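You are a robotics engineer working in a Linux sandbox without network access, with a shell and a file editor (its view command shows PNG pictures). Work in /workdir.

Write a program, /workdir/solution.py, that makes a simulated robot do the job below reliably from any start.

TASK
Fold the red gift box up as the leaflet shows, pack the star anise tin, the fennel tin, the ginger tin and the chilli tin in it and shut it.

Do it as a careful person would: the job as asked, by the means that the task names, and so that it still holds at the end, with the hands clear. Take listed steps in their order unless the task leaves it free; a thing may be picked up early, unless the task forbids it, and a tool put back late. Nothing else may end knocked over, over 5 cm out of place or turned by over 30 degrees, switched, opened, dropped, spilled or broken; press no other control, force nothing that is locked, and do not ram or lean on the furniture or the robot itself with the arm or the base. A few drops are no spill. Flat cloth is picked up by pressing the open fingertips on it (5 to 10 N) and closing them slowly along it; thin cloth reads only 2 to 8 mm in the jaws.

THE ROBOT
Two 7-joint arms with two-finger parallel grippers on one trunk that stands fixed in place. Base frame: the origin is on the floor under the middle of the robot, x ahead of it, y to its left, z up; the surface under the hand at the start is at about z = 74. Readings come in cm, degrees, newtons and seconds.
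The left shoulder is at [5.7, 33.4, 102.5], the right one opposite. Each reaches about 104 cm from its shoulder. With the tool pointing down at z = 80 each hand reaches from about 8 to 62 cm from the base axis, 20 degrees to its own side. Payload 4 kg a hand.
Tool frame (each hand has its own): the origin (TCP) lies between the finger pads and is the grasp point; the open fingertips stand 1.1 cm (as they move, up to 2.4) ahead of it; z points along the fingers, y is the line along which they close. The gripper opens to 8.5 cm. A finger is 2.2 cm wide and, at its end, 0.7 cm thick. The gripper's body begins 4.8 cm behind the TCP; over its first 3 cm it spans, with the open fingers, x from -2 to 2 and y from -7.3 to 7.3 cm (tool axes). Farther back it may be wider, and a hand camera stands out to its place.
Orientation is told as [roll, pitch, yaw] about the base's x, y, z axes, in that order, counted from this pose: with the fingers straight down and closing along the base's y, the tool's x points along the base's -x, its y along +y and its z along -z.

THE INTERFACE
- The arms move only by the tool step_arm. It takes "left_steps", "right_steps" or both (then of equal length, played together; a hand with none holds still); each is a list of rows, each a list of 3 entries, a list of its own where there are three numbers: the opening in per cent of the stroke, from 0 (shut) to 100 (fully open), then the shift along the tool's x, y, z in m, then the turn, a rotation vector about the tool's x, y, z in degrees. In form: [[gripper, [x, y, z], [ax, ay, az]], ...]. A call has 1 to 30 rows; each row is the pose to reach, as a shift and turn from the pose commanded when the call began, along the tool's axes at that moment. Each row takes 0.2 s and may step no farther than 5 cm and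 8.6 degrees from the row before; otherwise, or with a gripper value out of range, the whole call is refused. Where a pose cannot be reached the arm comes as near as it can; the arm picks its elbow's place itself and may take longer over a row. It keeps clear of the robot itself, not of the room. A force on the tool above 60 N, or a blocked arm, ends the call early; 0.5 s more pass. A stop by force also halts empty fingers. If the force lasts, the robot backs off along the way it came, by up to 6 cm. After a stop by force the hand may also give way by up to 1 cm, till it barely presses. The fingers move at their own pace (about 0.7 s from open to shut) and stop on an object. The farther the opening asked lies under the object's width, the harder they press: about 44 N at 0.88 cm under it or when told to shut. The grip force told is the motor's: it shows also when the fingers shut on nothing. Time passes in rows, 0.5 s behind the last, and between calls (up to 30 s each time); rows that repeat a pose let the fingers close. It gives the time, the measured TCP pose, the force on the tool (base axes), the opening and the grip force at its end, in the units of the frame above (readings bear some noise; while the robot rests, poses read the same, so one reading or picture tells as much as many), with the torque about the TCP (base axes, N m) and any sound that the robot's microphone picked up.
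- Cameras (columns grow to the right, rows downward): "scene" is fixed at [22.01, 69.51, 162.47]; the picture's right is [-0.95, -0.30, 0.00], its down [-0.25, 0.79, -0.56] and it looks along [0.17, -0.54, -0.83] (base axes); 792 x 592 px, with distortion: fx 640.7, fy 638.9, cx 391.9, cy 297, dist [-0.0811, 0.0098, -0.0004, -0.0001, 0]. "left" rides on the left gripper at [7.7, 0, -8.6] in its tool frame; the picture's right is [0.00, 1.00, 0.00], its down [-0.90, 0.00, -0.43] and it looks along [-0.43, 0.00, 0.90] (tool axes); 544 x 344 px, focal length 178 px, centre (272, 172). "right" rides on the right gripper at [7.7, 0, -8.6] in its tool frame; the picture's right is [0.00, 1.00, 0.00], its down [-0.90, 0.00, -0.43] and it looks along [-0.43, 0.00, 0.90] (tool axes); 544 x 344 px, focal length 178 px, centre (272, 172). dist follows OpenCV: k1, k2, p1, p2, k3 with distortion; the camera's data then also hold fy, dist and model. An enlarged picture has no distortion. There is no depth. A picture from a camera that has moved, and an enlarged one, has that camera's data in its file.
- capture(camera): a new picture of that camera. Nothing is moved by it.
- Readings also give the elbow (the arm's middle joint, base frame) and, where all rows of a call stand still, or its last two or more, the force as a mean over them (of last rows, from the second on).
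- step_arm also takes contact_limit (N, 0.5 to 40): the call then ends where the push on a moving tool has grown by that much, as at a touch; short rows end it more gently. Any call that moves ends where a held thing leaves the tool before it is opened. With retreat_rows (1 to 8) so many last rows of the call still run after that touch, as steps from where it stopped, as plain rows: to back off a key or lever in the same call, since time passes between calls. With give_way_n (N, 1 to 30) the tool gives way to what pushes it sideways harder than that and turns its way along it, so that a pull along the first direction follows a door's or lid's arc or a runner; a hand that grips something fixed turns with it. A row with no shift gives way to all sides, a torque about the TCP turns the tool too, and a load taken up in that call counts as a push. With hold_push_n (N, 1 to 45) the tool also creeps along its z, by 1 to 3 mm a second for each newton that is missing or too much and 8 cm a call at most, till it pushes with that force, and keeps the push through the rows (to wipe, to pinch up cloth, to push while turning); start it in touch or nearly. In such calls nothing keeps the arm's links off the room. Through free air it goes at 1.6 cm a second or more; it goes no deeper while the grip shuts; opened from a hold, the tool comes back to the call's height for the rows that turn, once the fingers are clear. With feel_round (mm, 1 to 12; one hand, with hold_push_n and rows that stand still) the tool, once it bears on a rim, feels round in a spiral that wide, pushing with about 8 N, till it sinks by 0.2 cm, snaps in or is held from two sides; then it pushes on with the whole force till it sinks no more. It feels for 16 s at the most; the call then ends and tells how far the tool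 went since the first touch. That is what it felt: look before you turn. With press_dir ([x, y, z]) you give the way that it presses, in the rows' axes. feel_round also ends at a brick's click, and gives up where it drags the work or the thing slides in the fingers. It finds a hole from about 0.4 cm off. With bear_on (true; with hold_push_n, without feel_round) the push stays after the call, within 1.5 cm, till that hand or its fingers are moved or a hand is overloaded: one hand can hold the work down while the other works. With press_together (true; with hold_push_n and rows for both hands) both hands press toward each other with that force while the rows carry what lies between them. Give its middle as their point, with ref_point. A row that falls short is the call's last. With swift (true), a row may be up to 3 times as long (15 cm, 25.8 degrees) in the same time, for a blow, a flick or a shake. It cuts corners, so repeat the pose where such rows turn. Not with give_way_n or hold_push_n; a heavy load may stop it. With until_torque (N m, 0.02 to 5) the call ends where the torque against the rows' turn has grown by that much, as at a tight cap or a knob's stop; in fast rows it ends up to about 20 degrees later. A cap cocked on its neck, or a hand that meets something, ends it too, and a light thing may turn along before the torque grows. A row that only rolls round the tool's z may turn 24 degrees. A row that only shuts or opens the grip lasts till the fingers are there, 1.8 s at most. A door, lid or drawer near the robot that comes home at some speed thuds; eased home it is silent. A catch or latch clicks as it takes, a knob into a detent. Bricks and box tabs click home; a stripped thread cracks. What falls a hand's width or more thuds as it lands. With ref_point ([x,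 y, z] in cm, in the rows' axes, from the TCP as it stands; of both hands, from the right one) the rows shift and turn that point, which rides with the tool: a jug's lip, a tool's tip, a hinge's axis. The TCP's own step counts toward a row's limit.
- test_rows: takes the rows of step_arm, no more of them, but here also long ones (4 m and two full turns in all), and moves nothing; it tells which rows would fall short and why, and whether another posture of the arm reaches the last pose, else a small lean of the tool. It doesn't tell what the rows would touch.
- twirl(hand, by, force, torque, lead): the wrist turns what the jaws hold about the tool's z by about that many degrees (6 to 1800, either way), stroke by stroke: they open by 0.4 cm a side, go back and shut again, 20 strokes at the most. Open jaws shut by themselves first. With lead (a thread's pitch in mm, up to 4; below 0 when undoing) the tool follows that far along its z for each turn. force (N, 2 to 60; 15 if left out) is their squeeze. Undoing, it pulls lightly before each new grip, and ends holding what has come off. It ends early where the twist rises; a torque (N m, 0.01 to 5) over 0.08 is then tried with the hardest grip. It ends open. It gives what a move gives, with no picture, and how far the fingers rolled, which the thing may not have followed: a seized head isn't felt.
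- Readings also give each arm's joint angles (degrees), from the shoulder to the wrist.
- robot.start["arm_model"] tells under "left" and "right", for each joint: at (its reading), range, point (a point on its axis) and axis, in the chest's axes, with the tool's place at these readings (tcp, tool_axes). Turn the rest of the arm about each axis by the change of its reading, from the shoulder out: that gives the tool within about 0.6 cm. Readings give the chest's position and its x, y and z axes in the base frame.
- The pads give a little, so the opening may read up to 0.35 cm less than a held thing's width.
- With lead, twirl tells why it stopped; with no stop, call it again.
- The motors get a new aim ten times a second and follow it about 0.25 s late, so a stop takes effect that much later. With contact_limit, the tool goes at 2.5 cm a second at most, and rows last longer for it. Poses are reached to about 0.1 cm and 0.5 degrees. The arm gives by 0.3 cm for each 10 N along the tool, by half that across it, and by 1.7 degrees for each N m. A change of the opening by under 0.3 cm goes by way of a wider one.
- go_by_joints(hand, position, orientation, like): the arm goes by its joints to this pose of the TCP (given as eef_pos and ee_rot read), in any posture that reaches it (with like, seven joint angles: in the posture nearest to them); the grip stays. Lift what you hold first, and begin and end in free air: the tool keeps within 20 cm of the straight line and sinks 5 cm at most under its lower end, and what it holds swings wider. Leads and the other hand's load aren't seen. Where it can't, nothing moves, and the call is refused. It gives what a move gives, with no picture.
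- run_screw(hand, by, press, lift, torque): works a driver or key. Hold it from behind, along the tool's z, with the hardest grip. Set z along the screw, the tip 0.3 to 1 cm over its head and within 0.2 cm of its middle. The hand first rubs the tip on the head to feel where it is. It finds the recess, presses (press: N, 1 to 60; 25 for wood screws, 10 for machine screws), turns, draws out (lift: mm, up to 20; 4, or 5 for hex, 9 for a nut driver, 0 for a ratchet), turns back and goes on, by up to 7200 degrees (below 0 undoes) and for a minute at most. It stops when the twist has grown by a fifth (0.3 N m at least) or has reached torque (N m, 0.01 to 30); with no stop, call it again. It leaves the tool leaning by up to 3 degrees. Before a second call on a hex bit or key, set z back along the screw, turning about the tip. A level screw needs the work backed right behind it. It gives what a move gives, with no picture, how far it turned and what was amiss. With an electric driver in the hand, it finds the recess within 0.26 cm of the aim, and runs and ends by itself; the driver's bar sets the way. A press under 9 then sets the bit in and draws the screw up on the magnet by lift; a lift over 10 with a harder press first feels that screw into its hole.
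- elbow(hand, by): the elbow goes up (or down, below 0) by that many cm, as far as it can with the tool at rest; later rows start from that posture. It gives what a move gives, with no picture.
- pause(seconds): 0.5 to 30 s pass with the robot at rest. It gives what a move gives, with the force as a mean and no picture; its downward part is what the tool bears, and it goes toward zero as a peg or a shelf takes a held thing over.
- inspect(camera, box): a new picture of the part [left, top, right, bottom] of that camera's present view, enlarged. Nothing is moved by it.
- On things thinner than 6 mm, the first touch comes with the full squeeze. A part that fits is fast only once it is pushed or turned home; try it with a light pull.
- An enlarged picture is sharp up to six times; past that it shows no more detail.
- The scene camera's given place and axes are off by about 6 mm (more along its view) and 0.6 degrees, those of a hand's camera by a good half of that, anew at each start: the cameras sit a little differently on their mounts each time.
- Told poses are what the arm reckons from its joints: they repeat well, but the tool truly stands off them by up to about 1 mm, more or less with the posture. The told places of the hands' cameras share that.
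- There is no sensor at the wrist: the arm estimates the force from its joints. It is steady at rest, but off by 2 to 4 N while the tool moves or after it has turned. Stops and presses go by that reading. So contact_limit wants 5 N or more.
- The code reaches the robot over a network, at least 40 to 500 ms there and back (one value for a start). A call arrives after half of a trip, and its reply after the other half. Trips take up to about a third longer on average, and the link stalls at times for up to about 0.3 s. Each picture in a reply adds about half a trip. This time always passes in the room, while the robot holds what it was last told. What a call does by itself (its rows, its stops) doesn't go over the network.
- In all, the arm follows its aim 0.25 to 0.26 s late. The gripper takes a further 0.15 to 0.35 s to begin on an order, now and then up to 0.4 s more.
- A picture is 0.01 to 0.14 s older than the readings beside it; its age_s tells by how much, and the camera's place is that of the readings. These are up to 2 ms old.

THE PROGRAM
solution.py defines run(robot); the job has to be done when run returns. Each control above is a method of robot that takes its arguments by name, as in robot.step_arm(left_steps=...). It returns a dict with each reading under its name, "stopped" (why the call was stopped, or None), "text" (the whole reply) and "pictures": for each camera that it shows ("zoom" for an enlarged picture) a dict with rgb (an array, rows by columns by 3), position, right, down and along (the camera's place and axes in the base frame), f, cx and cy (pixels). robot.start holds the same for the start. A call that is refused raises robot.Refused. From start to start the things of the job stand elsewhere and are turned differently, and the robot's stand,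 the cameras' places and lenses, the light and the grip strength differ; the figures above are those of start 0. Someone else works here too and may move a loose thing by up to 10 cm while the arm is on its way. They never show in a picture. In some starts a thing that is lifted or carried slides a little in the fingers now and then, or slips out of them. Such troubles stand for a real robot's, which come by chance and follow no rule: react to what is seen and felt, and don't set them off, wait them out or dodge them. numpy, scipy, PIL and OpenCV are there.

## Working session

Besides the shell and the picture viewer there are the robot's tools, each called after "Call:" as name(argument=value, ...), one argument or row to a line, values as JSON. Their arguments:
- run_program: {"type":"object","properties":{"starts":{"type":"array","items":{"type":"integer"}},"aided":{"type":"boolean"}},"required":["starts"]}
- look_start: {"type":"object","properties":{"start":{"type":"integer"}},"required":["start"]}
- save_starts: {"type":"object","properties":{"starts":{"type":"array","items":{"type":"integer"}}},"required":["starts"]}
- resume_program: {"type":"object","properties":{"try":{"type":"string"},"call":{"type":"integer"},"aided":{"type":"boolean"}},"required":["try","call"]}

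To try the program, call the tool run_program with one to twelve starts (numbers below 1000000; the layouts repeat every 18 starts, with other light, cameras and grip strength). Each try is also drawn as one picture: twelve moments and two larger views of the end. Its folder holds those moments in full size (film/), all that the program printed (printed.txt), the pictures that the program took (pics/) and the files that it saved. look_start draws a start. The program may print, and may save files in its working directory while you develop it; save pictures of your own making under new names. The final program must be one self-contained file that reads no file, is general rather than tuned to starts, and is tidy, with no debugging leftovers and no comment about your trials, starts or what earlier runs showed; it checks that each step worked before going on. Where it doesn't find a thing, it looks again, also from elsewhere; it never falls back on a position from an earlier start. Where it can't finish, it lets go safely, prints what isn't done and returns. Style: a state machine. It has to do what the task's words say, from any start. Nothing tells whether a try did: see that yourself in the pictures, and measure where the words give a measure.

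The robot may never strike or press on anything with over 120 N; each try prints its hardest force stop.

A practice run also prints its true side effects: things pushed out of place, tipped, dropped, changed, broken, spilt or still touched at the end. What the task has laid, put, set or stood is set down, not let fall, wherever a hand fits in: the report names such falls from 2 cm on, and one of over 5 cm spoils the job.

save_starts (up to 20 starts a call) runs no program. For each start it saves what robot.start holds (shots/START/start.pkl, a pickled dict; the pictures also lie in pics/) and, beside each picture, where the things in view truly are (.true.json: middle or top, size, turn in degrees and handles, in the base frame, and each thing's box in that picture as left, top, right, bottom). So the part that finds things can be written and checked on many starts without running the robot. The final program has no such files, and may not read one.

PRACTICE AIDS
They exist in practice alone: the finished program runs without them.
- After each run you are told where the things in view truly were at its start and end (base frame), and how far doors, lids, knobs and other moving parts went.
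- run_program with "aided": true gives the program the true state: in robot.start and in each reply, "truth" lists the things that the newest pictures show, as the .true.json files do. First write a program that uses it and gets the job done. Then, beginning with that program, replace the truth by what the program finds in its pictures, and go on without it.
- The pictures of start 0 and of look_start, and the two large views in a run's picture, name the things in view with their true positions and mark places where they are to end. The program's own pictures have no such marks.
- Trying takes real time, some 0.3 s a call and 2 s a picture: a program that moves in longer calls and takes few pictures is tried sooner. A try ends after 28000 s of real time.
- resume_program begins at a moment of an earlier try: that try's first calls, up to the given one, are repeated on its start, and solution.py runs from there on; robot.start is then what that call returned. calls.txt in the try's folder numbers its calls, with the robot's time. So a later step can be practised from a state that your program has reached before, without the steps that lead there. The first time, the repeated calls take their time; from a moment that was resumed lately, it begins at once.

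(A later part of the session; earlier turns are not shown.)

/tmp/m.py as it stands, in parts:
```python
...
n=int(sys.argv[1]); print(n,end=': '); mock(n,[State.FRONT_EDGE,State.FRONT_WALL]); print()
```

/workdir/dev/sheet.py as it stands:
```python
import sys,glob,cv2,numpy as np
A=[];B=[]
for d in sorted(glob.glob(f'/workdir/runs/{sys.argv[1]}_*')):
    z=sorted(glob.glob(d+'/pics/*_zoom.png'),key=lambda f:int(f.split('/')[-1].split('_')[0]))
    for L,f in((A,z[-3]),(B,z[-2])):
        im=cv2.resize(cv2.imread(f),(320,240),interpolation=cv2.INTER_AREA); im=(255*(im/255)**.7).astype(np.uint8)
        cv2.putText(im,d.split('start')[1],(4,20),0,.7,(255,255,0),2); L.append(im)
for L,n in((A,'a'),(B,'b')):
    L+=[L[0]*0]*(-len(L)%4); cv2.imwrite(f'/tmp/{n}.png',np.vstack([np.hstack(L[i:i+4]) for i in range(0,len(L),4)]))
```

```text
truly, parts that move: red gift box back wall turns from 90 (shut) to 0 (open) degrees: -0 at the start, -0.1 to 91.3 on the way, 91.2 at the end; red gift box right back ear turns from 90 (shut) to 0 (open) degrees: 0 at the start, -5.2 to 154.8 on the way, 89.6 at the end; red gift box lid turns from 90 (shut) to 0 (open) degrees: -0 at the start, -40.9 to 89.5 on the way, 89.5 at the end; red gift box right lid wing turns from 90 (shut) to 0 (open) degrees: 0 at the start, -1.7 to 166.9 on the way, 93 at the end; red gift box right outer wall turns from 90 (shut) to 0 (open) degrees: 0 at the start, -0.8 to 90.8 on the way, 89.5 at the end; red gift box right wall top turns from 90 (shut) to 0 (open) degrees: 0 at the start, -0.9 to 98.2 on the way, 91.3 at the end; red gift box tuck flap turns from 90 (shut) to 0 (open) degrees: -0 at the start, -0.5 to 110.1 on the way, 89.9 at the end; red gift box left back ear turns from 90 (shut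) to 0 (open) degrees: 0 at the start, -24.7 to 155.3 on the way, 89.5 at the end
The box is folded, packed and shut.

start 399: the program ran to its end; ended at 1279 s after 450 calls; force stops 0; side effects: none; picture: runs/081_start399/film.png
truly, at the start (base frame, cm): red gift box middle [47.7, 26.7, 74.1], turned 35.0 degrees; star anise tin middle [42.5, -29.5, 76.0], turned -118.0 degrees; red gift box inside top [47.5, 27.0, 74.3], turned 35.0 degrees; fennel tin middle [42.1, -21.7, 76.0], turned -93.0 degrees; ginger tin middle [34.7, -29.8, 76.0], turned -68.0 degrees; chilli tin middle [34.3, -22.0, 76.0], turned -43.0 degrees; red t-shirt middle [63.8, -28.3, 78.8], its own corners (two of the hem, then the upper outer ends) [[73.2, -27.4, 74.7], [62.8, -30.2, 74.6], [71.9, -15.3, 75.6], [70.7, -34.2, 74.5]], the middle of its top edge [52.8, -25.0, 74.9], 12% lying open; spice tray middle [38.4, -25.8, 74.6], turned -88.0 degrees; red gift box left front ear middle [42.5, 11.9, 74.1], turned to -0.0 degrees (shut 90.0, open 0.0); red gift box left outer wall middle [36.7, 19.0, 74.1], turned to 0.0 degrees (shut 90.0, open 0.0); washing tub middle [74.0, -26.0, 78.2], turned -90.0 degrees; red gift box front wall middle [53.0, 19.2, 74.1], turned to 0.0 degrees (shut 90.0, open 0.0); red gift box left wall top middle [34.0, 17.1, 74.1], turned to 0.0 degrees (shut 90.0, open 0.0); red gift box left inner wall middle [31.2, 15.1, 74.1], turned to 0.0 degrees (shut 90.0, open 0.0); red gift box left back ear middle [32.1, 26.8, 74.1], turned to 0.0 degrees (shut 90.0, open 0.0); red gift box back wall middle [42.4, 34.2, 74.1], turned to -0.0 degrees (shut 90.0, open 0.0)
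truly, at the end (base frame, cm): red gift box middle [44.2, 16.2, 74.1], turned -91.0 degrees; red gift box right wall top middle [44.0, 6.1, 80.2], turned to 91.8 degrees (shut 90.0, open 0.0); red gift box left wall top middle [44.3, 26.2, 80.2], turned to 92.1 degrees (shut 90.0, open 0.0); red gift box right lid wing middle [44.0, 6.9, 77.9], turned to 89.1 degrees (shut 90.0, open 0.0); red gift box right front ear middle [40.5, 6.2, 77.2], turned to 89.5 degrees (shut 90.0, open 0.0); red gift box right outer wall middle [44.0, 5.8, 77.2], turned to 89.5 degrees (shut 90.0, open 0.0); red gift box right inner wall middle [44.0, 6.5, 77.2], turned to 87.5 degrees (shut 90.0, open 0.0); red gift box left lid wing middle [44.2, 25.3, 77.9], turned to 91.6 degrees (shut 90.0, open 0.0); red gift box left front ear middle [40.7, 26.2, 77.2], turned to 89.5 degrees (shut 90.0, open 0.0); red gift box left outer wall middle [44.3, 26.5, 77.2], turned to 89.6 degrees (shut 90.0, open 0.0); red gift box left inner wall middle [44.3, 25.8, 77.2], turned to 87.2 degrees (shut 90.0, open 0.0); red gift box lid middle [44.2, 16.2, 80.1], turned to 89.9 degrees (shut 90.0, open 0.0); red gift box tuck flap middle [38.3, 16.2, 77.3], turned to 89.6 degrees (shut 90.0, open 0.0); red gift box front wall middle [37.9, 16.2, 77.2], turned to 87.2 degrees (shut 90.0, open 0.0); red gift box back wall middle [50.3, 16.1, 77.2], turned to 91.2 degrees (shut 90.0, open 0.0); spice tray middle [38.4, -25.8, 74.6], turned -88.0 degrees
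truly, parts that move: red gift box left front ear turns from 90 (shut) to 0 (open) degrees: -0 at the start, -74.3 to 149.1 on the way, 89.5 at the end; red gift box left outer wall turns from 90 (shut) to 0 (open) degrees: 0 at the start, -0.1 to 90.5 on the way, 89.6 at the end; red gift box front wall turns from 90 (shut) to 0 (open) degrees: 0 at the start, 0 to 161.2 on the way, 87.2 at the end; red gift box left wall top turns from 90 (shut) to 0 (open) degrees: 0 at the start, -0.9 to 99.2 on the way, 92.1 at the end; red gift box left inner wall turns from 90 (shut) to 0 (open) degrees: 0 at the start, 0 to 109.1 on the way, 87.2 at the end; red gift box left back ear turns from 90 (shut) to 0 (open) degrees: 0 at the start, -25 to 155.4 on the way, 89.5 at the end; red gift box back wall turns from 90 (shut) to 0 (open) degrees: -0 at the start, -0.1 to 91.3 on the way, 91.2 at the end; red gift box lid turns from 90 (shut) to 0 (open) degrees: 0 at the start, -40.7 to 89.9 on the way, 89.9 at the end
The box is folded, packed and shut.

start 402: the program ran to its end; ended at 1237 s after 449 calls; force stops 0; side effects: none; picture: runs/081_start402/film.png
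truly, at the start (base frame, cm): red gift box middle [31.2, 26.7, 74.1], turned -91.0 degrees; star anise tin middle [42.8, -4.3, 76.0], turned -35.0 degrees; red gift box inside top [31.6, 26.7, 74.3], turned -91.0 degrees; fennel tin middle [35.0, -3.7, 76.0], turned -10.0 degrees; ginger tin middle [42.2, -12.1, 76.0], turned 15.0 degrees; chilli tin middle [34.4, -11.4, 76.0], turned 40.0 degrees; red gift box left lid wing middle [49.6, 38.0, 74.1], turned to 0.0 degrees (shut 90.0, open 0.0); red gift box left back ear middle [40.3, 39.3, 74.1], turned to 0.0 degrees (shut 90.0, open 0.0); red gift box lid middle [49.4, 26.5, 74.1], turned to -0.0 degrees (shut 90.0, open 0.0); red gift box tuck flap middle [58.1, 26.4, 74.1], turned to -0.0 degrees (shut 90.0, open 0.0); red gift box back wall middle [40.4, 26.6, 74.1], turned to -0.0 degrees (shut 90.0, open 0.0); spice tray middle [38.6, -7.9, 74.6], turned -5.0 degrees; red gift box left outer wall middle [31.3, 40.1, 74.1], turned to 0.0 degrees (shut 90.0, open 0.0); leaflet middle [78.1, 27.1, 87.3], turned -87.0 degrees; red gift box left wall top middle [31.3, 43.5, 74.1], turned to 0.0 degrees (shut 90.0, open 0.0); red gift box right inner wall middle [31.0, 6.6, 74.1], turned to 0.0 degrees (shut 90.0, open 0.0)
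truly, at the end (base frame, cm): red gift box middle [44.1, 16.1, 74.1], turned -90.0 degrees; red gift box right wall top middle [44.1, 6.1, 80.2], turned to 92.0 degrees (shut 90.0, open 0.0); red gift box left wall top middle [44.2, 26.1, 80.2], turned to 92.4 degrees (shut 90.0, open 0.0); red gift box right lid wing middle [44.0, 6.9, 77.8], turned to 90.7 degrees (shut 90.0, open 0.0); red gift box right front ear middle [40.5, 6.1, 77.2], turned to 89.5 degrees (shut 90.0, open 0.0); red gift box right outer wall middle [44.1, 5.8, 77.2], turned to 89.5 degrees (shut 90.0, open 0.0); red gift box right inner wall middle [44.1, 6.5, 77.2], turned to 87.4 degrees (shut 90.0, open 0.0); red gift box left lid wing middle [44.1, 25.3, 77.9], turned to 89.0 degrees (shut 90.0, open 0.0); red gift box left front ear middle [40.6, 26.1, 77.2], turned to 89.5 degrees (shut 90.0, open 0.0); red gift box left outer wall middle [44.2, 26.5, 77.2], turned to 89.6 degrees (shut 90.0, open 0.0); red gift box left inner wall middle [44.2, 25.7, 77.2], turned to 86.9 degrees (shut 90.0, open 0.0); spice tray middle [38.6, -7.9, 74.6], turned -5.0 degrees; red gift box lid middle [44.1, 16.1, 80.1], turned to 90.1 degrees (shut 90.0, open 0.0); red gift box tuck flap middle [38.2, 16.1, 77.3], turned to 89.5 degrees (shut 90.0, open 0.0); red gift box front wall middle [37.8, 16.1, 77.2], turned to 87.6 degrees (shut 90.0, open 0.0); red gift box back wall middle [50.2, 16.1, 77.2], turned to 91.3 degrees (shut 90.0, open 0.0)
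truly, parts that move: red gift box left lid wing turns from 90 (shut) to 0 (open) degrees: 0 at the start, 0 to 163.2 on the way, 89 at the end; red gift box left back ear turns from 90 (shut) to 0 (open) degrees: 0 at the start, -25.3 to 153.6 on the way, 89.5 at the end; red gift box lid turns from 90 (shut) to 0 (open) degrees: -0 at the start, -43.1 to 90.1 on the way, 90.1 at the end; red gift box tuck flap turns from 90 (shut) to 0 (open) degrees: -0 at the start, -0 to 110.9 on the way, 89.5 at the end; red gift box back wall turns from 90 (shut) to 0 (open) degrees: -0 at the start, -0.1 to 91.3 on the way, 91.3 at the end; red gift box left outer wall turns from 90 (shut) to 0 (open) degrees: 0 at the start, 0 to 90.4 on the way, 89.6 at the end; red gift box left wall top turns from 90 (shut) to 0 (open) degrees: 0 at the start, -0.9 to 98.7 on the way, 92.4 at the end; red gift box right inner wall turns from 90 (shut) to 0 (open) degrees: 0 at the start, 0 to 110.8 on the way, 87.4 at the end
The box is folded, packed and shut.

start 403: the program ran to its end; ended at 1236 s after 445 calls; force stops 0; side effects: none; picture: runs/081_start403/film.png
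truly, at the start (base frame, cm): red gift box middle [35.9, 22.3, 74.1], turned -88.0 degrees; star anise tin middle [29.3, -10.4, 76.0], turned 66.0 degrees; red gift box inside top [36.3, 22.3, 74.3], turned -88.0 degrees; fennel tin middle [30.2, -18.1, 76.0], turned 91.0 degrees; ginger tin middle [37.1, -9.5, 76.0], turned 116.0 degrees; chilli tin middle [37.9, -17.3, 76.0], turned 141.0 degrees; red gift box left lid wing middle [53.8, 34.5, 74.1], turned to 0.0 degrees (shut 90.0, open 0.0); red gift box lid middle [54.1, 23.0, 74.1], turned to -0.0 degrees (shut 90.0, open 0.0); red gift box left back ear middle [44.4, 35.4, 74.1], turned to 0.0 degrees (shut 90.0, open 0.0); red gift box tuck flap middle [62.8, 23.3, 74.1], turned to -0.0 degrees (shut 90.0, open 0.0); red gift box back wall middle [45.1, 22.6, 74.1], turned to -0.0 degrees (shut 90.0, open 0.0); red gift box left outer wall middle [35.3, 35.7, 74.1], turned to 0.0 degrees (shut 90.0, open 0.0); red gift box left wall top middle [35.2, 39.1, 74.1], turned to 0.0 degrees (shut 90.0, open 0.0); leaflet middle [79.8, 20.7, 87.3], turned -98.0 degrees; red gift box right lid wing middle [54.7, 11.5, 74.1], turned to 0.0 degrees (shut 90.0, open 0.0); red gift box left inner wall middle [35.1, 42.4, 74.1], turned to 0.0 degrees (shut 90.0, open 0.0)
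truly, at the end (base frame, cm): red gift box middle [44.2, 16.0, 74.1], turned -90.0 degrees; red gift box right wall top middle [44.3, 6.0, 80.2], turned to 92.3 degrees (shut 90.0, open 0.0); red gift box left wall top middle [44.1, 26.0, 80.2], turned to 91.9 degrees (shut 90.0, open 0.0); red gift box right lid wing middle [44.2, 6.8, 77.8], turned to 90.7 degrees (shut 90.0, open 0.0); red gift box right front ear middle [40.7, 6.0, 77.2], turned to 89.5 degrees (shut 90.0, open 0.0); red gift box right outer wall middle [44.3, 5.7, 77.2], turned to 89.6 degrees (shut 90.0, open 0.0); red gift box right inner wall middle [44.3, 6.4, 77.2], turned to 87.1 degrees (shut 90.0, open 0.0); red gift box left lid wing middle [44.1, 25.2, 77.8], turned to 91.1 degrees (shut 90.0, open 0.0); red gift box left front ear middle [40.6, 26.0, 77.2], turned to 89.5 degrees (shut 90.0, open 0.0); red gift box left outer wall middle [44.1, 26.4, 77.2], turned to 89.6 degrees (shut 90.0, open 0.0); red gift box left inner wall middle [44.1, 25.7, 77.2], turned to 87.4 degrees (shut 90.0, open 0.0); red gift box lid middle [44.2, 16.0, 80.1], turned to 90.5 degrees (shut 90.0, open 0.0); spice tray middle [33.6, -13.8, 74.6], turned 96.0 degrees; red gift box tuck flap middle [38.3, 16.0, 77.2], turned to 89.1 degrees (shut 90.0, open 0.0); red gift box front wall middle [37.9, 16.0, 77.2], turned to 87.4 degrees (shut 90.0, open 0.0); red gift box back wall middle [50.3, 16.1, 77.2], turned to 91.3 degrees (shut 90.0, open 0.0)
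truly, parts that move: red gift box left lid wing turns from 90 (shut) to 0 (open) degrees: 0 at the start, 0 to 163.4 on the way, 91.1 at the end; red gift box lid turns from 90 (shut) to 0 (open) degrees: -0 at the start, -40.7 to 90.5 on the way, 90.5 at the end; red gift box left back ear turns from 90 (shut) to 0 (open) degrees: 0 at the start, -25.1 to 153.5 on the way, 89.5 at the end; red gift box tuck flap turns from 90 (shut) to 0 (open) degrees: -0 at the start, -0.1 to 109 on the way, 89.1 at the end; red gift box back wall turns from 90 (shut) to 0 (open) degrees: -0 at the start, -0.1 to 91.3 on the way, 91.3 at the end; red gift box left outer wall turns from 90 (shut) to 0 (open) degrees: 0 at the start, -0.1 to 90.4 on the way, 89.6 at the end; red gift box left wall top turns from 90 (shut) to 0 (open) degrees: 0 at the start, -0.9 to 98.2 on the way, 91.9 at the end; red gift box right lid wing turns from 90 (shut) to 0 (open) degrees: 0 at the start, 0 to 163.9 on the way, 90.7 at the end
The box is folded, packed and shut.

start 404: the program ran to its end; ended at 1292 s after 456 calls; force stops 0; side effects: none; picture: runs/081_start404/film.png
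truly, at the start (base frame, cm): red gift box middle [49.9, 16.7, 74.1], turned 27.0 degrees; star anise tin middle [38.6, -21.4, 76.0], turned 22.0 degrees; red gift box inside top [49.7, 17.1, 74.3], turned 27.0 degrees; fennel tin middle [33.8, -27.5, 76.0], turned 47.0 degrees; ginger tin middle [44.8, -26.2, 76.0], turned 72.0 degrees; chilli tin middle [40.0, -32.3, 76.0], turned 97.0 degrees; red gift box left outer wall middle [37.9, 10.7, 74.1], turned to 0.0 degrees (shut 90.0, open 0.0); red gift box left front ear middle [42.6, 2.9, 74.1], turned to -0.0 degrees (shut 90.0, open 0.0); red gift box left wall top middle [34.9, 9.2, 74.1], turned to 0.0 degrees (shut 90.0, open 0.0); red gift box front wall middle [54.0, 8.5, 74.1], turned to 0.0 degrees (shut 90.0, open 0.0); spice tray middle [39.3, -26.9, 74.6], turned 52.0 degrees; red gift box left back ear middle [34.4, 19.1, 74.1], turned to 0.0 degrees (shut 90.0, open 0.0); red gift box left inner wall middle [31.9, 7.7, 74.1], turned to 0.0 degrees (shut 90.0, open 0.0); red gift box back wall middle [45.7, 25.0, 74.1], turned to -0.0 degrees (shut 90.0, open 0.0); red t-shirt middle [68.8, -38.2, 78.8], its own corners (two of the hem, then the upper outer ends) [[78.2, -37.4, 74.7], [67.8, -40.1, 74.6], [76.9, -25.3, 75.6], [75.7, -44.2, 74.5]], the middle of its top edge [57.8, -35.0, 74.9], 12% lying open; red gift box right outer wall middle [61.8, 22.8, 74.1], turned to 0.0 degrees (shut 90.0, open 0.0)
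truly, at the end (base frame, cm): red gift box middle [44.1, 16.9, 74.1], turned -90.0 degrees; red gift box right wall top middle [44.1, 6.9, 80.2], turned to 92.0 degrees (shut 90.0, open 0.0); red gift box left wall top middle [44.1, 26.9, 80.2], turned to 92.1 degrees (shut 90.0, open 0.0); red gift box right lid wing middle [44.0, 7.7, 77.8], turned to 89.5 degrees (shut 90.0, open 0.0); red gift box right front ear middle [40.5, 6.9, 77.2], turned to 89.5 degrees (shut 90.0, open 0.0); red gift box right outer wall middle [44.1, 6.5, 77.2], turned to 89.5 degrees (shut 90.0, open 0.0); red gift box left front ear middle [40.5, 26.9, 77.2], turned to 89.5 degrees (shut 90.0, open 0.0); red gift box left lid wing middle [44.1, 25.9, 77.8], turned to 93.7 degrees (shut 90.0, open 0.0); red gift box left outer wall middle [44.1, 27.2, 77.2], turned to 89.6 degrees (shut 90.0, open 0.0); red gift box left inner wall middle [44.1, 26.5, 77.2], turned to 87.2 degrees (shut 90.0, open 0.0); red gift box lid middle [44.1, 16.9, 80.1], turned to 90.3 degrees (shut 90.0, open 0.0); red gift box tuck flap middle [38.2, 16.9, 77.2], turned to 89.2 degrees (shut 90.0, open 0.0); red gift box front wall middle [37.8, 16.9, 77.2], turned to 86.8 degrees (shut 90.0, open 0.0); red gift box back wall middle [50.2, 16.9, 77.2], turned to 91.2 degrees (shut 90.0, open 0.0); spice tray middle [39.3, -26.9, 74.6], turned 52.0 degrees
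truly, parts that move: red gift box left outer wall turns from 90 (shut) to 0 (open) degrees: 0 at the start, -0.1 to 90.5 on the way, 89.6 at the end; red gift box left front ear turns from 90 (shut) to 0 (open) degrees: -0 at the start, -74 to 152.4 on the way, 89.5 at the end; red gift box left wall top turns from 90 (shut) to 0 (open) degrees: 0 at the start, -0.9 to 98.8 on the way, 92.1 at the end; red gift box front wall turns from 90 (shut) to 0 (open) degrees: 0 at the start, 0 to 161.1 on the way, 86.8 at the end; red gift box left back ear turns from 90 (shut) to 0 (open) degrees: 0 at the start, -24.7 to 154.3 on the way, 89.5 at the end; red gift box left inner wall turns from 90 (shut) to 0 (open) degrees: 0 at the start, 0 to 110.4 on the way, 87.2 at the end; red gift box back wall turns from 90 (shut) to 0 (open) degrees: -0 at the start, -0.1 to 91.3 on the way, 91.2 at the end; red gift box right outer wall turns from 90 (shut) to 0 (open) degrees: 0 at the start, -0.1 to 90.6 on the way, 89.5 at the end
The box is folded, packed and shut.

start 405: the program ran to its end; ended at 1437 s after 450 calls; force stops 0; side effects: none; picture: runs/081_start405/film.png
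truly, at the start (base frame, cm): red gift box middle [34.9, 15.0, 74.1], turned -89.0 degrees; star anise tin middle [36.6, -24.9, 76.0], turned -101.0 degrees; red gift box inside top [35.3, 15.0, 74.3], turned -89.0 degrees; fennel tin middle [34.0, -17.5, 76.0], turned -76.0 degrees; ginger tin middle [29.2, -27.4, 76.0], turned -51.0 degrees; chilli tin middle [26.7, -20.1, 76.0], turned -26.0 degrees; red gift box lid middle [53.2, 15.4, 74.1], turned to -0.0 degrees (shut 90.0, open 0.0); red gift box right lid wing middle [53.6, 4.0, 74.1], turned to 0.0 degrees (shut 90.0, open 0.0); leaflet middle [75.7, 10.8, 87.3], turned -91.0 degrees; red gift box tuck flap middle [61.9, 15.6, 74.1], turned to -0.0 degrees (shut 90.0, open 0.0); red gift box back wall middle [44.2, 15.2, 74.1], turned to -0.0 degrees (shut 90.0, open 0.0); red gift box right back ear middle [44.3, 2.5, 74.1], turned to 0.0 degrees (shut 90.0, open 0.0); red t-shirt middle [63.8, -38.2, 78.8], its own corners (two of the hem, then the upper outer ends) [[73.2, -37.4, 74.7], [62.8, -40.1, 74.6], [71.9, -25.3, 75.6], [70.7, -44.2, 74.5]], the middle of its top edge [52.8, -35.0, 74.9], 12% lying open; spice tray middle [31.6, -22.5, 74.6], turned -71.0 degrees; red gift box left lid wing middle [53.0, 26.9, 74.1], turned to 0.0 degrees (shut 90.0, open 0.0); red gift box right outer wall middle [35.3, 1.6, 74.1], turned to 0.0 degrees (shut 90.0, open 0.0)
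truly, at the end (base frame, cm): red gift box right wall top middle [44.1, 6.2, 80.2], turned to 91.9 degrees (shut 90.0, open 0.0); red gift box left wall top middle [44.2, 26.3, 80.2], turned to 92.1 degrees (shut 90.0, open 0.0); red gift box right outer wall middle [44.1, 5.9, 77.2], turned to 89.5 degrees (shut 90.0, open 0.0); red gift box right front ear middle [40.6, 6.3, 77.2], turned to 89.5 degrees (shut 90.0, open 0.0); red gift box right lid wing middle [44.1, 7.2, 77.8], turned to 92.4 degrees (shut 90.0, open 0.0); red gift box right inner wall middle [44.1, 6.6, 77.2], turned to 87.5 degrees (shut 90.0, open 0.0); red gift box left lid wing middle [44.2, 25.5, 77.8], turned to 90.1 degrees (shut 90.0, open 0.0); red gift box left front ear middle [40.7, 26.3, 77.2], turned to 89.5 degrees (shut 90.0, open 0.0); red gift box left outer wall middle [44.2, 26.6, 77.2], turned to 89.6 degrees (shut 90.0, open 0.0); red gift box left inner wall middle [44.2, 25.9, 77.2], turned to 87.2 degrees (shut 90.0, open 0.0); red gift box lid middle [44.2, 16.3, 80.0], turned to 91.0 degrees (shut 90.0, open 0.0); red gift box front wall middle [37.9, 16.3, 77.2], turned to 88.0 degrees (shut 90.0, open 0.0); red gift box tuck flap middle [38.2, 16.3, 77.1], turned to 88.6 degrees (shut 90.0, open 0.0); red gift box back wall middle [50.2, 16.2, 77.2], turned to 91.2 degrees (shut 90.0, open 0.0); spice tray middle [31.6, -22.5, 74.6], turned -71.0 degrees; leaflet middle [75.7, 10.8, 87.3], turned -91.0 degrees
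truly, parts that move: red gift box lid turns from 90 (shut) to 0 (open) degrees: -0 at the start, -40.9 to 91 on the way, 91 at the end; red gift box right lid wing turns from 90 (shut) to 0 (open) degrees: 0 at the start, -1.4 to 166 on the way, 92.4 at the end; red gift box tuck flap turns from 90 (shut) to 0 (open) degrees: -0 at the start, -0.1 to 109.8 on the way, 88.6 at the end; red gift box back wall turns from 90 (shut) to 0 (open) degrees: -0 at the start, -0.1 to 91.2 on the way, 91.2 at the end; red gift box right back ear turns from 90 (shut) to 0 (open) degrees: 0 at the start, -5.4 to 154.8 on the way, 89.6 at the end; red gift box left lid wing turns from 90 (shut) to 0 (open) degrees: 0 at the start, 0 to 164.6 on the way, 90.1 at the end; red gift box right outer wall turns from 90 (shut) to 0 (open) degrees: 0 at the start, -0.1 to 90.5 on the way, 89.5 at the end; red gift box left back ear turns from 90 (shut) to 0 (open) degrees: 0 at the start, -24.7 to 154.8 on the way, 89.5 at the end
The box is folded, packed and shut.

start 406: the program ran to its end; ended at 1407 s after 445 calls; force stops 0; side effects: none; picture: runs/081_start406/film.png
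truly, at the start (base frame, cm): red gift box middle [43.7, 15.6, 74.1], turned 18.0 degrees; star anise tin middle [27.7, -19.5, 76.0], turned 70.0 degrees; red gift box inside top [43.6, 16.0, 74.3], turned 18.0 degrees; fennel tin middle [29.0, -27.2, 76.0], turned 95.0 degrees; ginger tin middle [35.3, -18.2, 76.0], turned 120.0 degrees; chilli tin middle [36.6, -25.9, 76.0], turned 145.0 degrees; red t-shirt middle [63.8, -33.2, 78.8], its own corners (two of the hem, then the upper outer ends) [[73.2, -32.4, 74.7], [62.8, -35.1, 74.6], [71.9, -20.3, 75.6], [70.7, -39.2, 74.5]], the middle of its top edge [52.8, -30.0, 74.9], 12% lying open; red gift box right front ear middle [58.6, 10.9, 74.1], turned to -0.0 degrees (shut 90.0, open 0.0); red gift box front wall middle [46.5, 6.9, 74.1], turned to 0.0 degrees (shut 90.0, open 0.0); red gift box right outer wall middle [56.5, 19.7, 74.1], turned to 0.0 degrees (shut 90.0, open 0.0); red gift box right wall top middle [59.7, 20.7, 74.1], turned to 0.0 degrees (shut 90.0, open 0.0); leaflet middle [78.0, 18.1, 87.3], turned -85.0 degrees; red gift box right inner wall middle [62.9, 21.8, 74.1], turned to 0.0 degrees (shut 90.0, open 0.0); washing tub middle [74.0, -31.0, 78.2], turned -90.0 degrees; red gift box left front ear middle [34.4, 3.1, 74.1], turned to -0.0 degrees (shut 90.0, open 0.0); red gift box right back ear middle [53.1, 28.1, 74.1], turned to 0.0 degrees (shut 90.0, open 0.0)
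truly, at the end (base frame, cm): red gift box middle [44.0, 16.1, 74.1], turned -90.0 degrees; red gift box right wall top middle [44.0, 6.1, 80.2], turned to 92.2 degrees (shut 90.0, open 0.0); red gift box left wall top middle [44.1, 26.2, 80.2], turned to 92.3 degrees (shut 90.0, open 0.0); red gift box right lid wing middle [44.0, 6.9, 77.8], turned to 89.8 degrees (shut 90.0, open 0.0); red gift box right front ear middle [40.4, 6.1, 77.2], turned to 89.5 degrees (shut 90.0, open 0.0); red gift box right outer wall middle [44.0, 5.8, 77.2], turned to 89.6 degrees (shut 90.0, open 0.0); red gift box right inner wall middle [44.0, 6.5, 77.2], turned to 87.1 degrees (shut 90.0, open 0.0); red gift box left lid wing middle [44.0, 25.3, 77.8], turned to 91.1 degrees (shut 90.0, open 0.0); red gift box left front ear middle [40.5, 26.2, 77.2], turned to 89.5 degrees (shut 90.0, open 0.0); red gift box left outer wall middle [44.1, 26.5, 77.2], turned to 89.6 degrees (shut 90.0, open 0.0); red gift box left inner wall middle [44.1, 25.8, 77.2], turned to 87.1 degrees (shut 90.0, open 0.0); red gift box lid middle [44.0, 16.1, 80.0], turned to 90.7 degrees (shut 90.0, open 0.0); red gift box tuck flap middle [38.1, 16.2, 77.1], turned to 88.8 degrees (shut 90.0, open 0.0); red gift box front wall middle [37.7, 16.2, 77.2], turned to 87.6 degrees (shut 90.0, open 0.0); red gift box back wall middle [50.1, 16.1, 77.2], turned to 91.2 degrees (shut 90.0, open 0.0); spice tray middle [32.2, -22.7, 74.6], turned 100.0 degrees
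truly, parts that move: red gift box right front ear turns from 90 (shut) to 0 (open) degrees: -0 at the start, -74.4 to 153.3 on the way, 89.5 at the end; red gift box front wall turns from 90 (shut) to 0 (open) degrees: 0 at the start, 0 to 161.2 on the way, 87.6 at the end; red gift box right outer wall turns from 90 (shut) to 0 (open) degrees: 0 at the start, -0.2 to 90.5 on the way, 89.6 at the end; red gift box right wall top turns from 90 (shut) to 0 (open) degrees: 0 at the start, -0.9 to 98.1 on the way, 92.2 at the end; red gift box right inner wall turns from 90 (shut) to 0 (open) degrees: 0 at the start, 0 to 108.3 on the way, 87.1 at the end; red gift box left front ear turns from 90 (shut) to 0 (open) degrees: -0 at the start, -74.4 to 152.2 on the way, 89.5 at the end; red gift box right back ear turns from 90 (shut) to 0 (open) degrees: 0 at the start, -5.2 to 155.4 on the way, 89.6 at the end; red gift box back wall turns from 90 (shut) to 0 (open) degrees: -0 at the start, -0.1 to 91.2 on the way, 91.2 at the end
The box is folded, packed and shut.

start 407: the program ran to its end; ended at 1288 s after 468 calls; force stops 0; side effects: none; picture: runs/081_start407/film.png
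truly, at the start (base frame, cm): red gift box middle [41.9, 4.0, 74.1], turned -45.0 degrees; star anise tin middle [33.6, -34.6, 76.0], turned -145.0 degrees; red gift box inside top [42.2, 4.3, 74.3], turned -45.0 degrees; fennel tin middle [36.9, -27.5, 76.0], turned -120.0 degrees; ginger tin middle [26.5, -31.4, 76.0], turned -95.0 degrees; chilli tin middle [29.8, -24.3, 76.0], turned -70.0 degrees; red gift box front wall middle [35.5, -2.5, 74.1], turned to 0.0 degrees (shut 90.0, open 0.0); red t-shirt middle [63.8, -38.2, 78.8], its own corners (two of the hem, then the upper outer ends) [[73.2, -37.4, 74.7], [62.8, -40.1, 74.6], [71.9, -25.3, 75.6], [70.7, -44.2, 74.5]], the middle of its top edge [52.8, -35.0, 74.9], 12% lying open; red gift box left front ear middle [26.5, 6.5, 74.1], turned to -0.0 degrees (shut 90.0, open 0.0); red gift box right front ear middle [44.6, -11.4, 74.1], turned to -0.0 degrees (shut 90.0, open 0.0); red gift box left outer wall middle [32.4, 13.4, 74.1], turned to 0.0 degrees (shut 90.0, open 0.0); red gift box right outer wall middle [51.5, -5.4, 74.1], turned to 0.0 degrees (shut 90.0, open 0.0); red gift box back wall middle [48.4, 10.6, 74.1], turned to -0.0 degrees (shut 90.0, open 0.0); red gift box left wall top middle [30.0, 15.8, 74.1], turned to 0.0 degrees (shut 90.0, open 0.0); red gift box right wall top middle [53.9, -7.7, 74.1], turned to 0.0 degrees (shut 90.0, open 0.0); red gift box left back ear middle [39.2, 19.4, 74.1], turned to 0.0 degrees (shut 90.0, open 0.0)
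truly, at the end (base frame, cm): red gift box middle [44.0, 16.1, 74.1], turned -90.0 degrees; red gift box right wall top middle [44.1, 6.0, 80.2], turned to 91.9 degrees (shut 90.0, open 0.0); red gift box left wall top middle [44.0, 26.1, 80.2], turned to 92.1 degrees (shut 90.0, open 0.0); red gift box right front ear middle [40.5, 6.0, 77.2], turned to 89.5 degrees (shut 90.0, open 0.0); red gift box right outer wall middle [44.1, 5.7, 77.2], turned to 89.5 degrees (shut 90.0, open 0.0); red gift box right lid wing middle [44.1, 6.9, 77.8], turned to 91.2 degrees (shut 90.0, open 0.0); red gift box left lid wing middle [44.0, 25.3, 77.8], turned to 89.2 degrees (shut 90.0, open 0.0); red gift box left front ear middle [40.5, 26.1, 77.2], turned to 89.5 degrees (shut 90.0, open 0.0); red gift box left outer wall middle [44.0, 26.4, 77.2], turned to 89.6 degrees (shut 90.0, open 0.0); red gift box left inner wall middle [44.0, 25.7, 77.2], turned to 87.2 degrees (shut 90.0, open 0.0); red gift box lid middle [44.1, 16.1, 80.0], turned to 90.9 degrees (shut 90.0, open 0.0); red gift box front wall middle [37.7, 16.0, 77.2], turned to 87.3 degrees (shut 90.0, open 0.0); red gift box tuck flap middle [38.1, 16.0, 77.1], turned to 88.6 degrees (shut 90.0, open 0.0); red gift box back wall middle [50.1, 16.1, 77.2], turned to 91.3 degrees (shut 90.0, open 0.0); spice tray middle [31.7, -29.5, 74.6], turned -115.0 degrees; leaflet middle [79.0, 16.8, 87.3], turned -100.0 degrees
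truly, parts that move: red gift box front wall turns from 90 (shut) to 0 (open) degrees: 0 at the start, 0 to 162.2 on the way, 87.3 at the end; red gift box left front ear turns from 90 (shut) to 0 (open) degrees: -0 at the start, -77.3 to 151.5 on the way, 89.5 at the end; red gift box right front ear turns from 90 (shut) to 0 (open) degrees: -0 at the start, -77.3 to 153.6 on the way, 89.5 at the end; red gift box left outer wall turns from 90 (shut) to 0 (open) degrees: 0 at the start, 0 to 90.4 on the way, 89.6 at the end; red gift box right outer wall turns from 90 (shut) to 0 (open) degrees: 0 at the start, -1.1 to 90.5 on the way, 89.5 at the end; red gift box back wall turns from 90 (shut) to 0 (open) degrees: -0 at the start, -0.1 to 91.3 on the way, 91.3 at the end; red gift box left wall top turns from 90 (shut) to 0 (open) degrees: 0 at the start, -0.9 to 99.2 on the way, 92.1 at the end; red gift box right wall top turns from 90 (shut) to 0 (open) degrees: 0 at the start, -0.9 to 98.3 on the way, 91.9 at the end
Trying to pack the ginger tin: the tin is no longer where it was
The box is folded, packed and shut.

start 408: the program ran to its end; ended at 1297 s after 465 calls; force stops 0; side effects: none; picture: runs/081_start408/film.png
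truly, at the start (base frame, cm): red gift box middle [50.1, 19.1, 74.1], turned 13.0 degrees; star anise tin middle [41.0, -17.6, 76.0], turned -33.0 degrees; red gift box inside top [50.0, 19.5, 74.3], turned 13.0 degrees; fennel tin middle [33.2, -17.1, 76.0], turned -8.0 degrees; ginger tin middle [40.5, -25.4, 76.0], turned 17.0 degrees; chilli tin middle [32.7, -24.9, 76.0], turned 42.0 degrees; red gift box front wall middle [52.1, 10.2, 74.1], turned to 0.0 degrees (shut 90.0, open 0.0); red gift box back wall middle [48.0, 28.1, 74.1], turned to -0.0 degrees (shut 90.0, open 0.0); red gift box right outer wall middle [63.1, 22.2, 74.1], turned to 0.0 degrees (shut 90.0, open 0.0); red gift box right front ear middle [64.5, 13.2, 74.1], turned to -0.0 degrees (shut 90.0, open 0.0); red gift box left outer wall middle [37.0, 16.1, 74.1], turned to 0.0 degrees (shut 90.0, open 0.0); red gift box left front ear middle [39.7, 7.4, 74.1], turned to -0.0 degrees (shut 90.0, open 0.0); red gift box right wall top middle [66.4, 22.9, 74.1], turned to 0.0 degrees (shut 90.0, open 0.0); red gift box right back ear middle [60.4, 30.9, 74.1], turned to 0.0 degrees (shut 90.0, open 0.0); red gift box left back ear middle [35.6, 25.1, 74.1], turned to 0.0 degrees (shut 90.0, open 0.0); red gift box left wall top middle [33.7, 15.3, 74.1], turned to 0.0 degrees (shut 90.0, open 0.0)
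truly, at the end (base frame, cm): red gift box middle [43.9, 16.0, 74.1], turned -90.0 degrees; red gift box right wall top middle [43.9, 6.0, 80.2], turned to 91.7 degrees (shut 90.0, open 0.0); red gift box left wall top middle [44.0, 26.0, 80.2], turned to 92.0 degrees (shut 90.0, open 0.0); red gift box right lid wing middle [43.9, 6.8, 77.8], turned to 89.5 degrees (shut 90.0, open 0.0); red gift box right front ear middle [40.3, 6.0, 77.2], turned to 89.5 degrees (shut 90.0, open 0.0); red gift box right outer wall middle [43.9, 5.6, 77.2], turned to 89.5 degrees (shut 90.0, open 0.0); red gift box right inner wall middle [43.9, 6.3, 77.2], turned to 87.6 degrees (shut 90.0, open 0.0); red gift box left lid wing middle [43.9, 25.1, 77.9], turned to 91.1 degrees (shut 90.0, open 0.0); red gift box left front ear middle [40.4, 26.0, 77.2], turned to 89.5 degrees (shut 90.0, open 0.0); red gift box left outer wall middle [44.0, 26.3, 77.2], turned to 89.6 degrees (shut 90.0, open 0.0); red gift box left inner wall middle [44.0, 25.6, 77.2], turned to 87.3 degrees (shut 90.0, open 0.0); red gift box lid middle [44.0, 16.0, 80.1], turned to 90.0 degrees (shut 90.0, open 0.0); red gift box tuck flap middle [38.0, 16.0, 77.3], turned to 89.4 degrees (shut 90.0, open 0.0); red gift box front wall middle [37.6, 16.0, 77.2], turned to 86.6 degrees (shut 90.0, open 0.0); red gift box back wall middle [50.0, 16.0, 77.2], turned to 91.2 degrees (shut 90.0, open 0.0); spice tray middle [36.8, -21.3, 74.6], turned -3.0 degrees
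truly, parts that move: red gift box front wall turns from 90 (shut) to 0 (open) degrees: 0 at the start, 0 to 161.1 on the way, 86.6 at the end; red gift box back wall turns from 90 (shut) to 0 (open) degrees: -0 at the start, -0.1 to 91.2 on the way, 91.2 at the end; red gift box right outer wall turns from 90 (shut) to 0 (open) degrees: 0 at the start, -0.2 to 90.7 on the way, 89.5 at the end; red gift box right front ear turns from 90 (shut) to 0 (open) degrees: -0 at the start, -73.9 to 152.4 on the way, 89.5 at the end; red gift box left outer wall turns from 90 (shut) to 0 (open) degrees: 0 at the start, -0.1 to 90.5 on the way, 89.6 at the end; red gift box left front ear turns from 90 (shut) to 0 (open) degrees: -0 at the start, -73.9 to 149.9 on the way, 89.5 at the end; red gift box right wall top turns from 90 (shut) to 0 (open) degrees: 0 at the start, -0.9 to 98.1 on the way, 91.7 at the end; red gift box right back ear turns from 90 (shut) to 0 (open) degrees: 0 at the start, -5.1 to 155.9 on the way, 89.6 at the end
Trying to pack the chilli tin: the tin is no longer where it was
The box is folded, packed and shut.

start 412: the program ran to its end; ended at 1243 s after 451 calls; force stops 0; side effects: none; picture: runs/081_start412/film.png
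truly, at the start (base frame, cm): red gift box middle [36.0, 17.2, 74.1], turned -112.0 degrees; star anise tin middle [36.9, -26.8, 76.0], turned -125.0 degrees; red gift box inside top [36.3, 17.0, 74.3], turned -112.0 degrees; fennel tin middle [37.6, -19.1, 76.0], turned -100.0 degrees; ginger tin middle [29.2, -26.2, 76.0], turned -75.0 degrees; chilli tin middle [29.8, -18.4, 76.0], turned -50.0 degrees; red gift box lid middle [52.9, 10.3, 74.1], turned to 0.0 degrees (shut 90.0, open 0.0); red t-shirt middle [63.8, -33.2, 78.8], its own corners (two of the hem, then the upper outer ends) [[73.2, -32.4, 74.7], [62.8, -35.1, 74.6], [71.9, -20.3, 75.6], [70.7, -39.2, 74.5]], the middle of its top edge [52.8, -30.0, 74.9], 12% lying open; red gift box back wall middle [44.5, 13.7, 74.1], turned to -0.0 degrees (shut 90.0, open 0.0); red gift box tuck flap middle [60.9, 7.1, 74.1], turned to -0.0 degrees (shut 90.0, open 0.0); red gift box left lid wing middle [57.3, 20.9, 74.1], turned to 0.0 degrees (shut 90.0, open 0.0); red gift box right lid wing middle [48.7, -0.3, 74.1], turned to 0.0 degrees (shut 90.0, open 0.0); leaflet middle [76.6, 16.7, 87.3], turned -99.0 degrees; red gift box left back ear middle [49.2, 25.6, 74.1], turned to 0.0 degrees (shut 90.0, open 0.0); red gift box right back ear middle [39.6, 2.0, 74.1], turned to 0.0 degrees (shut 90.0, open 0.0); red gift box left outer wall middle [41.0, 29.6, 74.1], turned to 0.0 degrees (shut 90.0, open 0.0)
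truly, at the end (base frame, cm): red gift box middle [44.1, 16.0, 74.1], turned -90.0 degrees; red gift box right wall top middle [44.0, 6.0, 80.2], turned to 91.6 degrees (shut 90.0, open 0.0); red gift box left wall top middle [44.1, 26.0, 80.2], turned to 91.8 degrees (shut 90.0, open 0.0); red gift box right lid wing middle [44.0, 6.8, 77.8], turned to 90.0 degrees (shut 90.0, open 0.0); red gift box right front ear middle [40.5, 6.0, 77.2], turned to 89.5 degrees (shut 90.0, open 0.0); red gift box right outer wall middle [44.0, 5.7, 77.2], turned to 89.5 degrees (shut 90.0, open 0.0); red gift box left lid wing middle [44.0, 25.2, 77.8], turned to 91.3 degrees (shut 90.0, open 0.0); red gift box left front ear middle [40.5, 26.0, 77.2], turned to 89.5 degrees (shut 90.0, open 0.0); red gift box left outer wall middle [44.1, 26.4, 77.2], turned to 89.6 degrees (shut 90.0, open 0.0); red gift box left inner wall middle [44.1, 25.7, 77.2], turned to 87.5 degrees (shut 90.0, open 0.0); red gift box lid middle [44.1, 16.0, 80.1], turned to 90.1 degrees (shut 90.0, open 0.0); red gift box tuck flap middle [38.2, 16.0, 77.3], turned to 89.4 degrees (shut 90.0, open 0.0); red gift box front wall middle [37.8, 16.0, 77.2], turned to 87.2 degrees (shut 90.0, open 0.0); red gift box back wall middle [50.1, 16.0, 77.2], turned to 91.2 degrees (shut 90.0, open 0.0); spice tray middle [33.4, -22.6, 74.6], turned -95.0 degrees; red t-shirt middle [63.8, -33.2, 78.8], its own corners (two of the hem, then the upper outer ends) [[73.2, -32.4, 74.7], [62.8, -35.1, 74.6], [71.9, -20.3, 75.6], [70.7, -39.2, 74.5]], the middle of its top edge [52.8, -30.0, 74.9], 12% lying open
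truly, parts that move: red gift box lid turns from 90 (shut) to 0 (open) degrees: 0 at the start, -41.3 to 90.1 on the way, 90.1 at the end; red gift box back wall turns from 90 (shut) to 0 (open) degrees: -0 at the start, -0.1 to 91.2 on the way, 91.2 at the end; red gift box tuck flap turns from 90 (shut) to 0 (open) degrees: -0 at the start, -0 to 109.8 on the way, 89.4 at the end; red gift box left lid wing turns from 90 (shut) to 0 (open) degrees: 0 at the start, 0 to 164.6 on the way, 91.3 at the end; red gift box right lid wing turns from 90 (shut) to 0 (open) degrees: 0 at the start, 0 to 166.5 on the way, 90 at the end; red gift box left back ear turns from 90 (shut) to 0 (open) degrees: 0 at the start, -25.1 to 153.3 on the way, 89.5 at the end; red gift box right back ear turns from 90 (shut) to 0 (open) degrees: 0 at the start, -5 to 154.8 on the way, 89.6 at the end; red gift box left outer wall turns from 90 (shut) to 0 (open) degrees: 0 at the start, -0.1 to 90.5 on the way, 89.6 at the end
The box is folded, packed and shut.
```

```bash
cd /workdir && python3 dev/sheet.py 081 && md5sum solution.py dev/final_d.py; grep -n -i -E 'truth|pickle|\bopen\(|trial|earlier run|debug|TODO' solution.py | head; sed -n '1,22p' solution.py; grep -n 'print(' solution.py; ls runs/081_start396/pics | grep png | tail -42 | tr '\n' ' '; sed -n '/def pack_tin/,/def shut_lid/p' src/5_steps.py | head -60
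```

```text
f92d5a14e15f52c1b32a22f05c0c3c1a  solution.py
f92d5a14e15f52c1b32a22f05c0c3c1a  dev/final_d.py
"""Fold the flat gift box, pack the four spice tins into it and shut it.

The program is a state machine. After every step it looks at the box with both
hand cameras, fits a hinged model of the card to the pictures, and takes the
first step of the leaflet that is not done yet; a step that failed is thus
simply taken again.

Lengths are in cm, angles in degrees and forces in N. In the box frame u points
to the right, v from the front wall to the back wall and w up.
"""
import re
from collections import Counter, namedtuple
from enum import Enum
from itertools import islice, product
from operator import itemgetter

import cv2
import numpy as np
from scipy.optimize import linear_sum_assignment
from scipy.spatial.distance import cdist
from scipy.spatial.transform import Rotation

481:            print(f"The {hand} arm keeps its posture: {refusal}")
755:def match_print(views, box):
909:            print(f"The {order[0]} hand waits for the other one: {trouble}")
1008:            box = box.but({"back": 90, "lid": match_print(views, box) or box["back"] + box["lid"] - 90})
1065:                print(f"The {hand} hand could not draw back: {trouble}")
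1178:        def footprint(stage):
1183:        ends = np.vstack([footprint(box), footprint(box.but(goal))])
1184:        far = max(self.far_limit, footprint(box.but(goal))[:, 0].max())
1188:            stage["x"] -= max(0, footprint(stage)[:, 0].max() - far)
1189:            stage["y"] += max(0, ends[:, 1].min() - footprint(stage)[:, 1].min())
1680:                print(f"Giving up: could not {title}. Not done: {'; '.join(left)}.")
1685:                print(f"Trying to {title}: {trouble}")
1694:        print("The box is folded, packed and shut.")
341_zoom.png 346_left.png 347_right.png 358_zoom.png 359_zoom.png 362_left.png 363_right.png 372_zoom.png 373_zoom.png 378_left.png 379_right.png 392_zoom.png 393_zoom.png 398_right.png 401_zoom.png 403_zoom.png 415_zoom.png 416_zoom.png 421_right.png 424_zoom.png 426_zoom.png 439_zoom.png 440_zoom.png 444_right.png 447_zoom.png 449_zoom.png 462_zoom.png 463_zoom.png 467_right.png 470_zoom.png 472_zoom.png 478_zoom.png 479_zoom.png 484_right.png 487_zoom.png 489_zoom.png 501_zoom.png 502_zoom.png 507_left.png 508_right.png 521_zoom.png 522_zoom.png     def pack_tin(self, name):
        """Pick a tin up and set it down on a free slot in the box; a fallen one is stood up first."""
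        tin = self.seek_tin(name)
        slots = [slot for slot in TIN_SLOTS
                 if not any(self.on_slot(other, slot, 4.7) for other in self.boxed_tins if other is not tin)]
        require(slots, "there is no free place in the box")
        grasp = self.pick_tin(tin)
        try:
            if tin.axis is UP:
                (u, v), height = slots[0], CARD + TIN_HEIGHT / 2
                self.set_tin_down(self.tin_grasp(self.box.point((u, -2.3, height + 7.5))),
                                  self.tin_grasp(self.box.point((u, v, height))))
                self.packed[name] = slots[0]
            else:
                self.stand_tin_up()
        finally:
            if self.holds_tin():    # it could not be brought there, so it goes back
                self.set_tin_down(grasp.shifted(UP * 7.5), grasp)

    def shut_lid(self):
```

View /tmp/a.png

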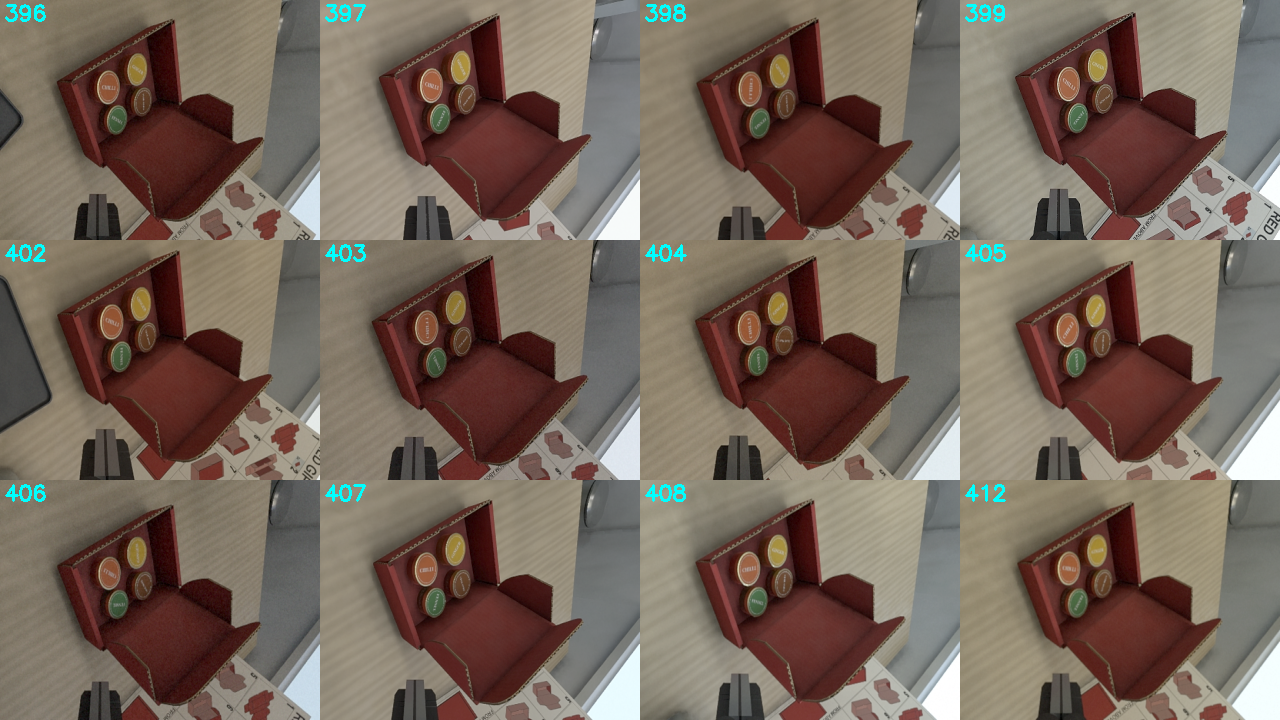

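View /tmp/b.png

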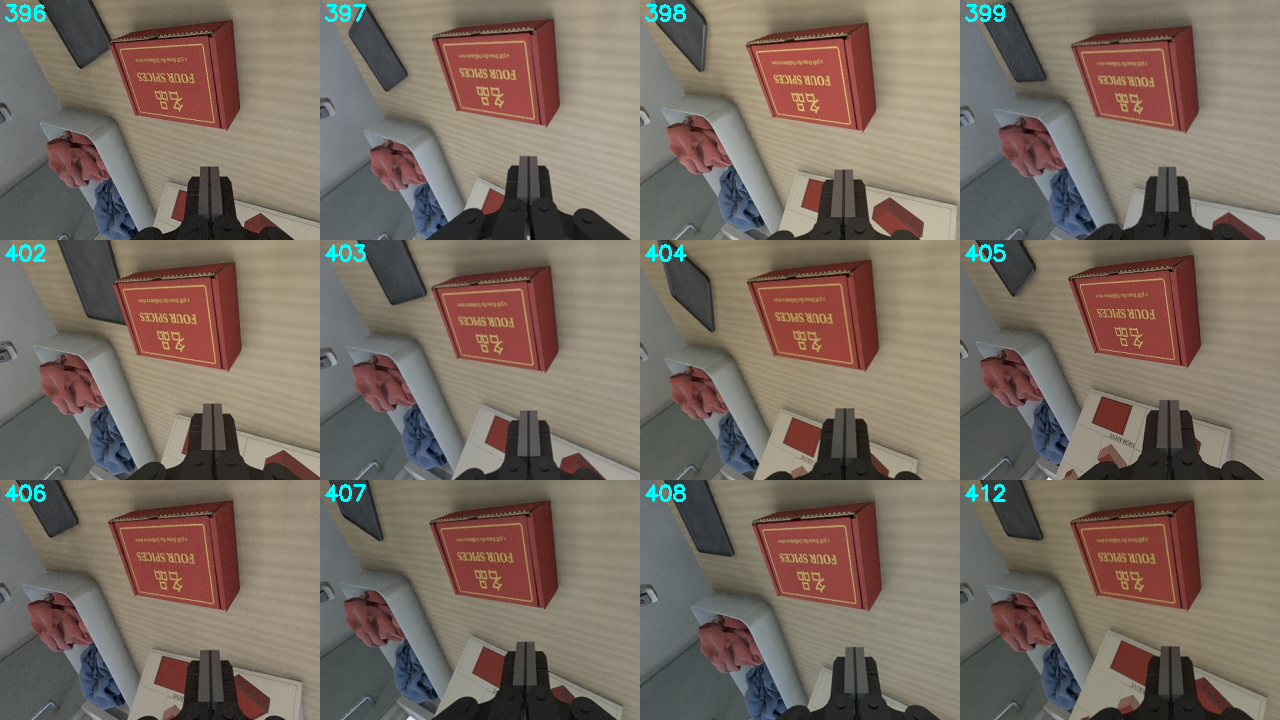

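```bash
cd /workdir && python3 - <<'E'
import glob,cv2,numpy as np,os
rows=[]
for s in (396,407,408):
    P=sorted(glob.glob(f'runs/081_start{s}/pics/*.png')); N=[os.path.basename(p)[:-4] for p in P]
    idx=[i for i,n in enumerate(N) if n.endswith('right') and not N[i-1].endswith('left') and int(n[:3])>350]
    k=[a for a,b in zip(idx,idx[1:]) if int(N[b][:3])-int(N[a][:3])<20][0]; b=idx[idx.index(k)+1]
    ims=[]
    for i in (k,k+1,k+2,b):
        im=cv2.resize(cv2.imread(P[i]),(330,209)); cv2.putText(im,f'{s} {N[i]}',(3,16),0,.55,(255,255,0),2); ims.append(im)
    rows.append(np.hstack(ims))
cv2.imwrite('/tmp/c.png',np.vstack(rows))
E
```

```text
(no output)
```

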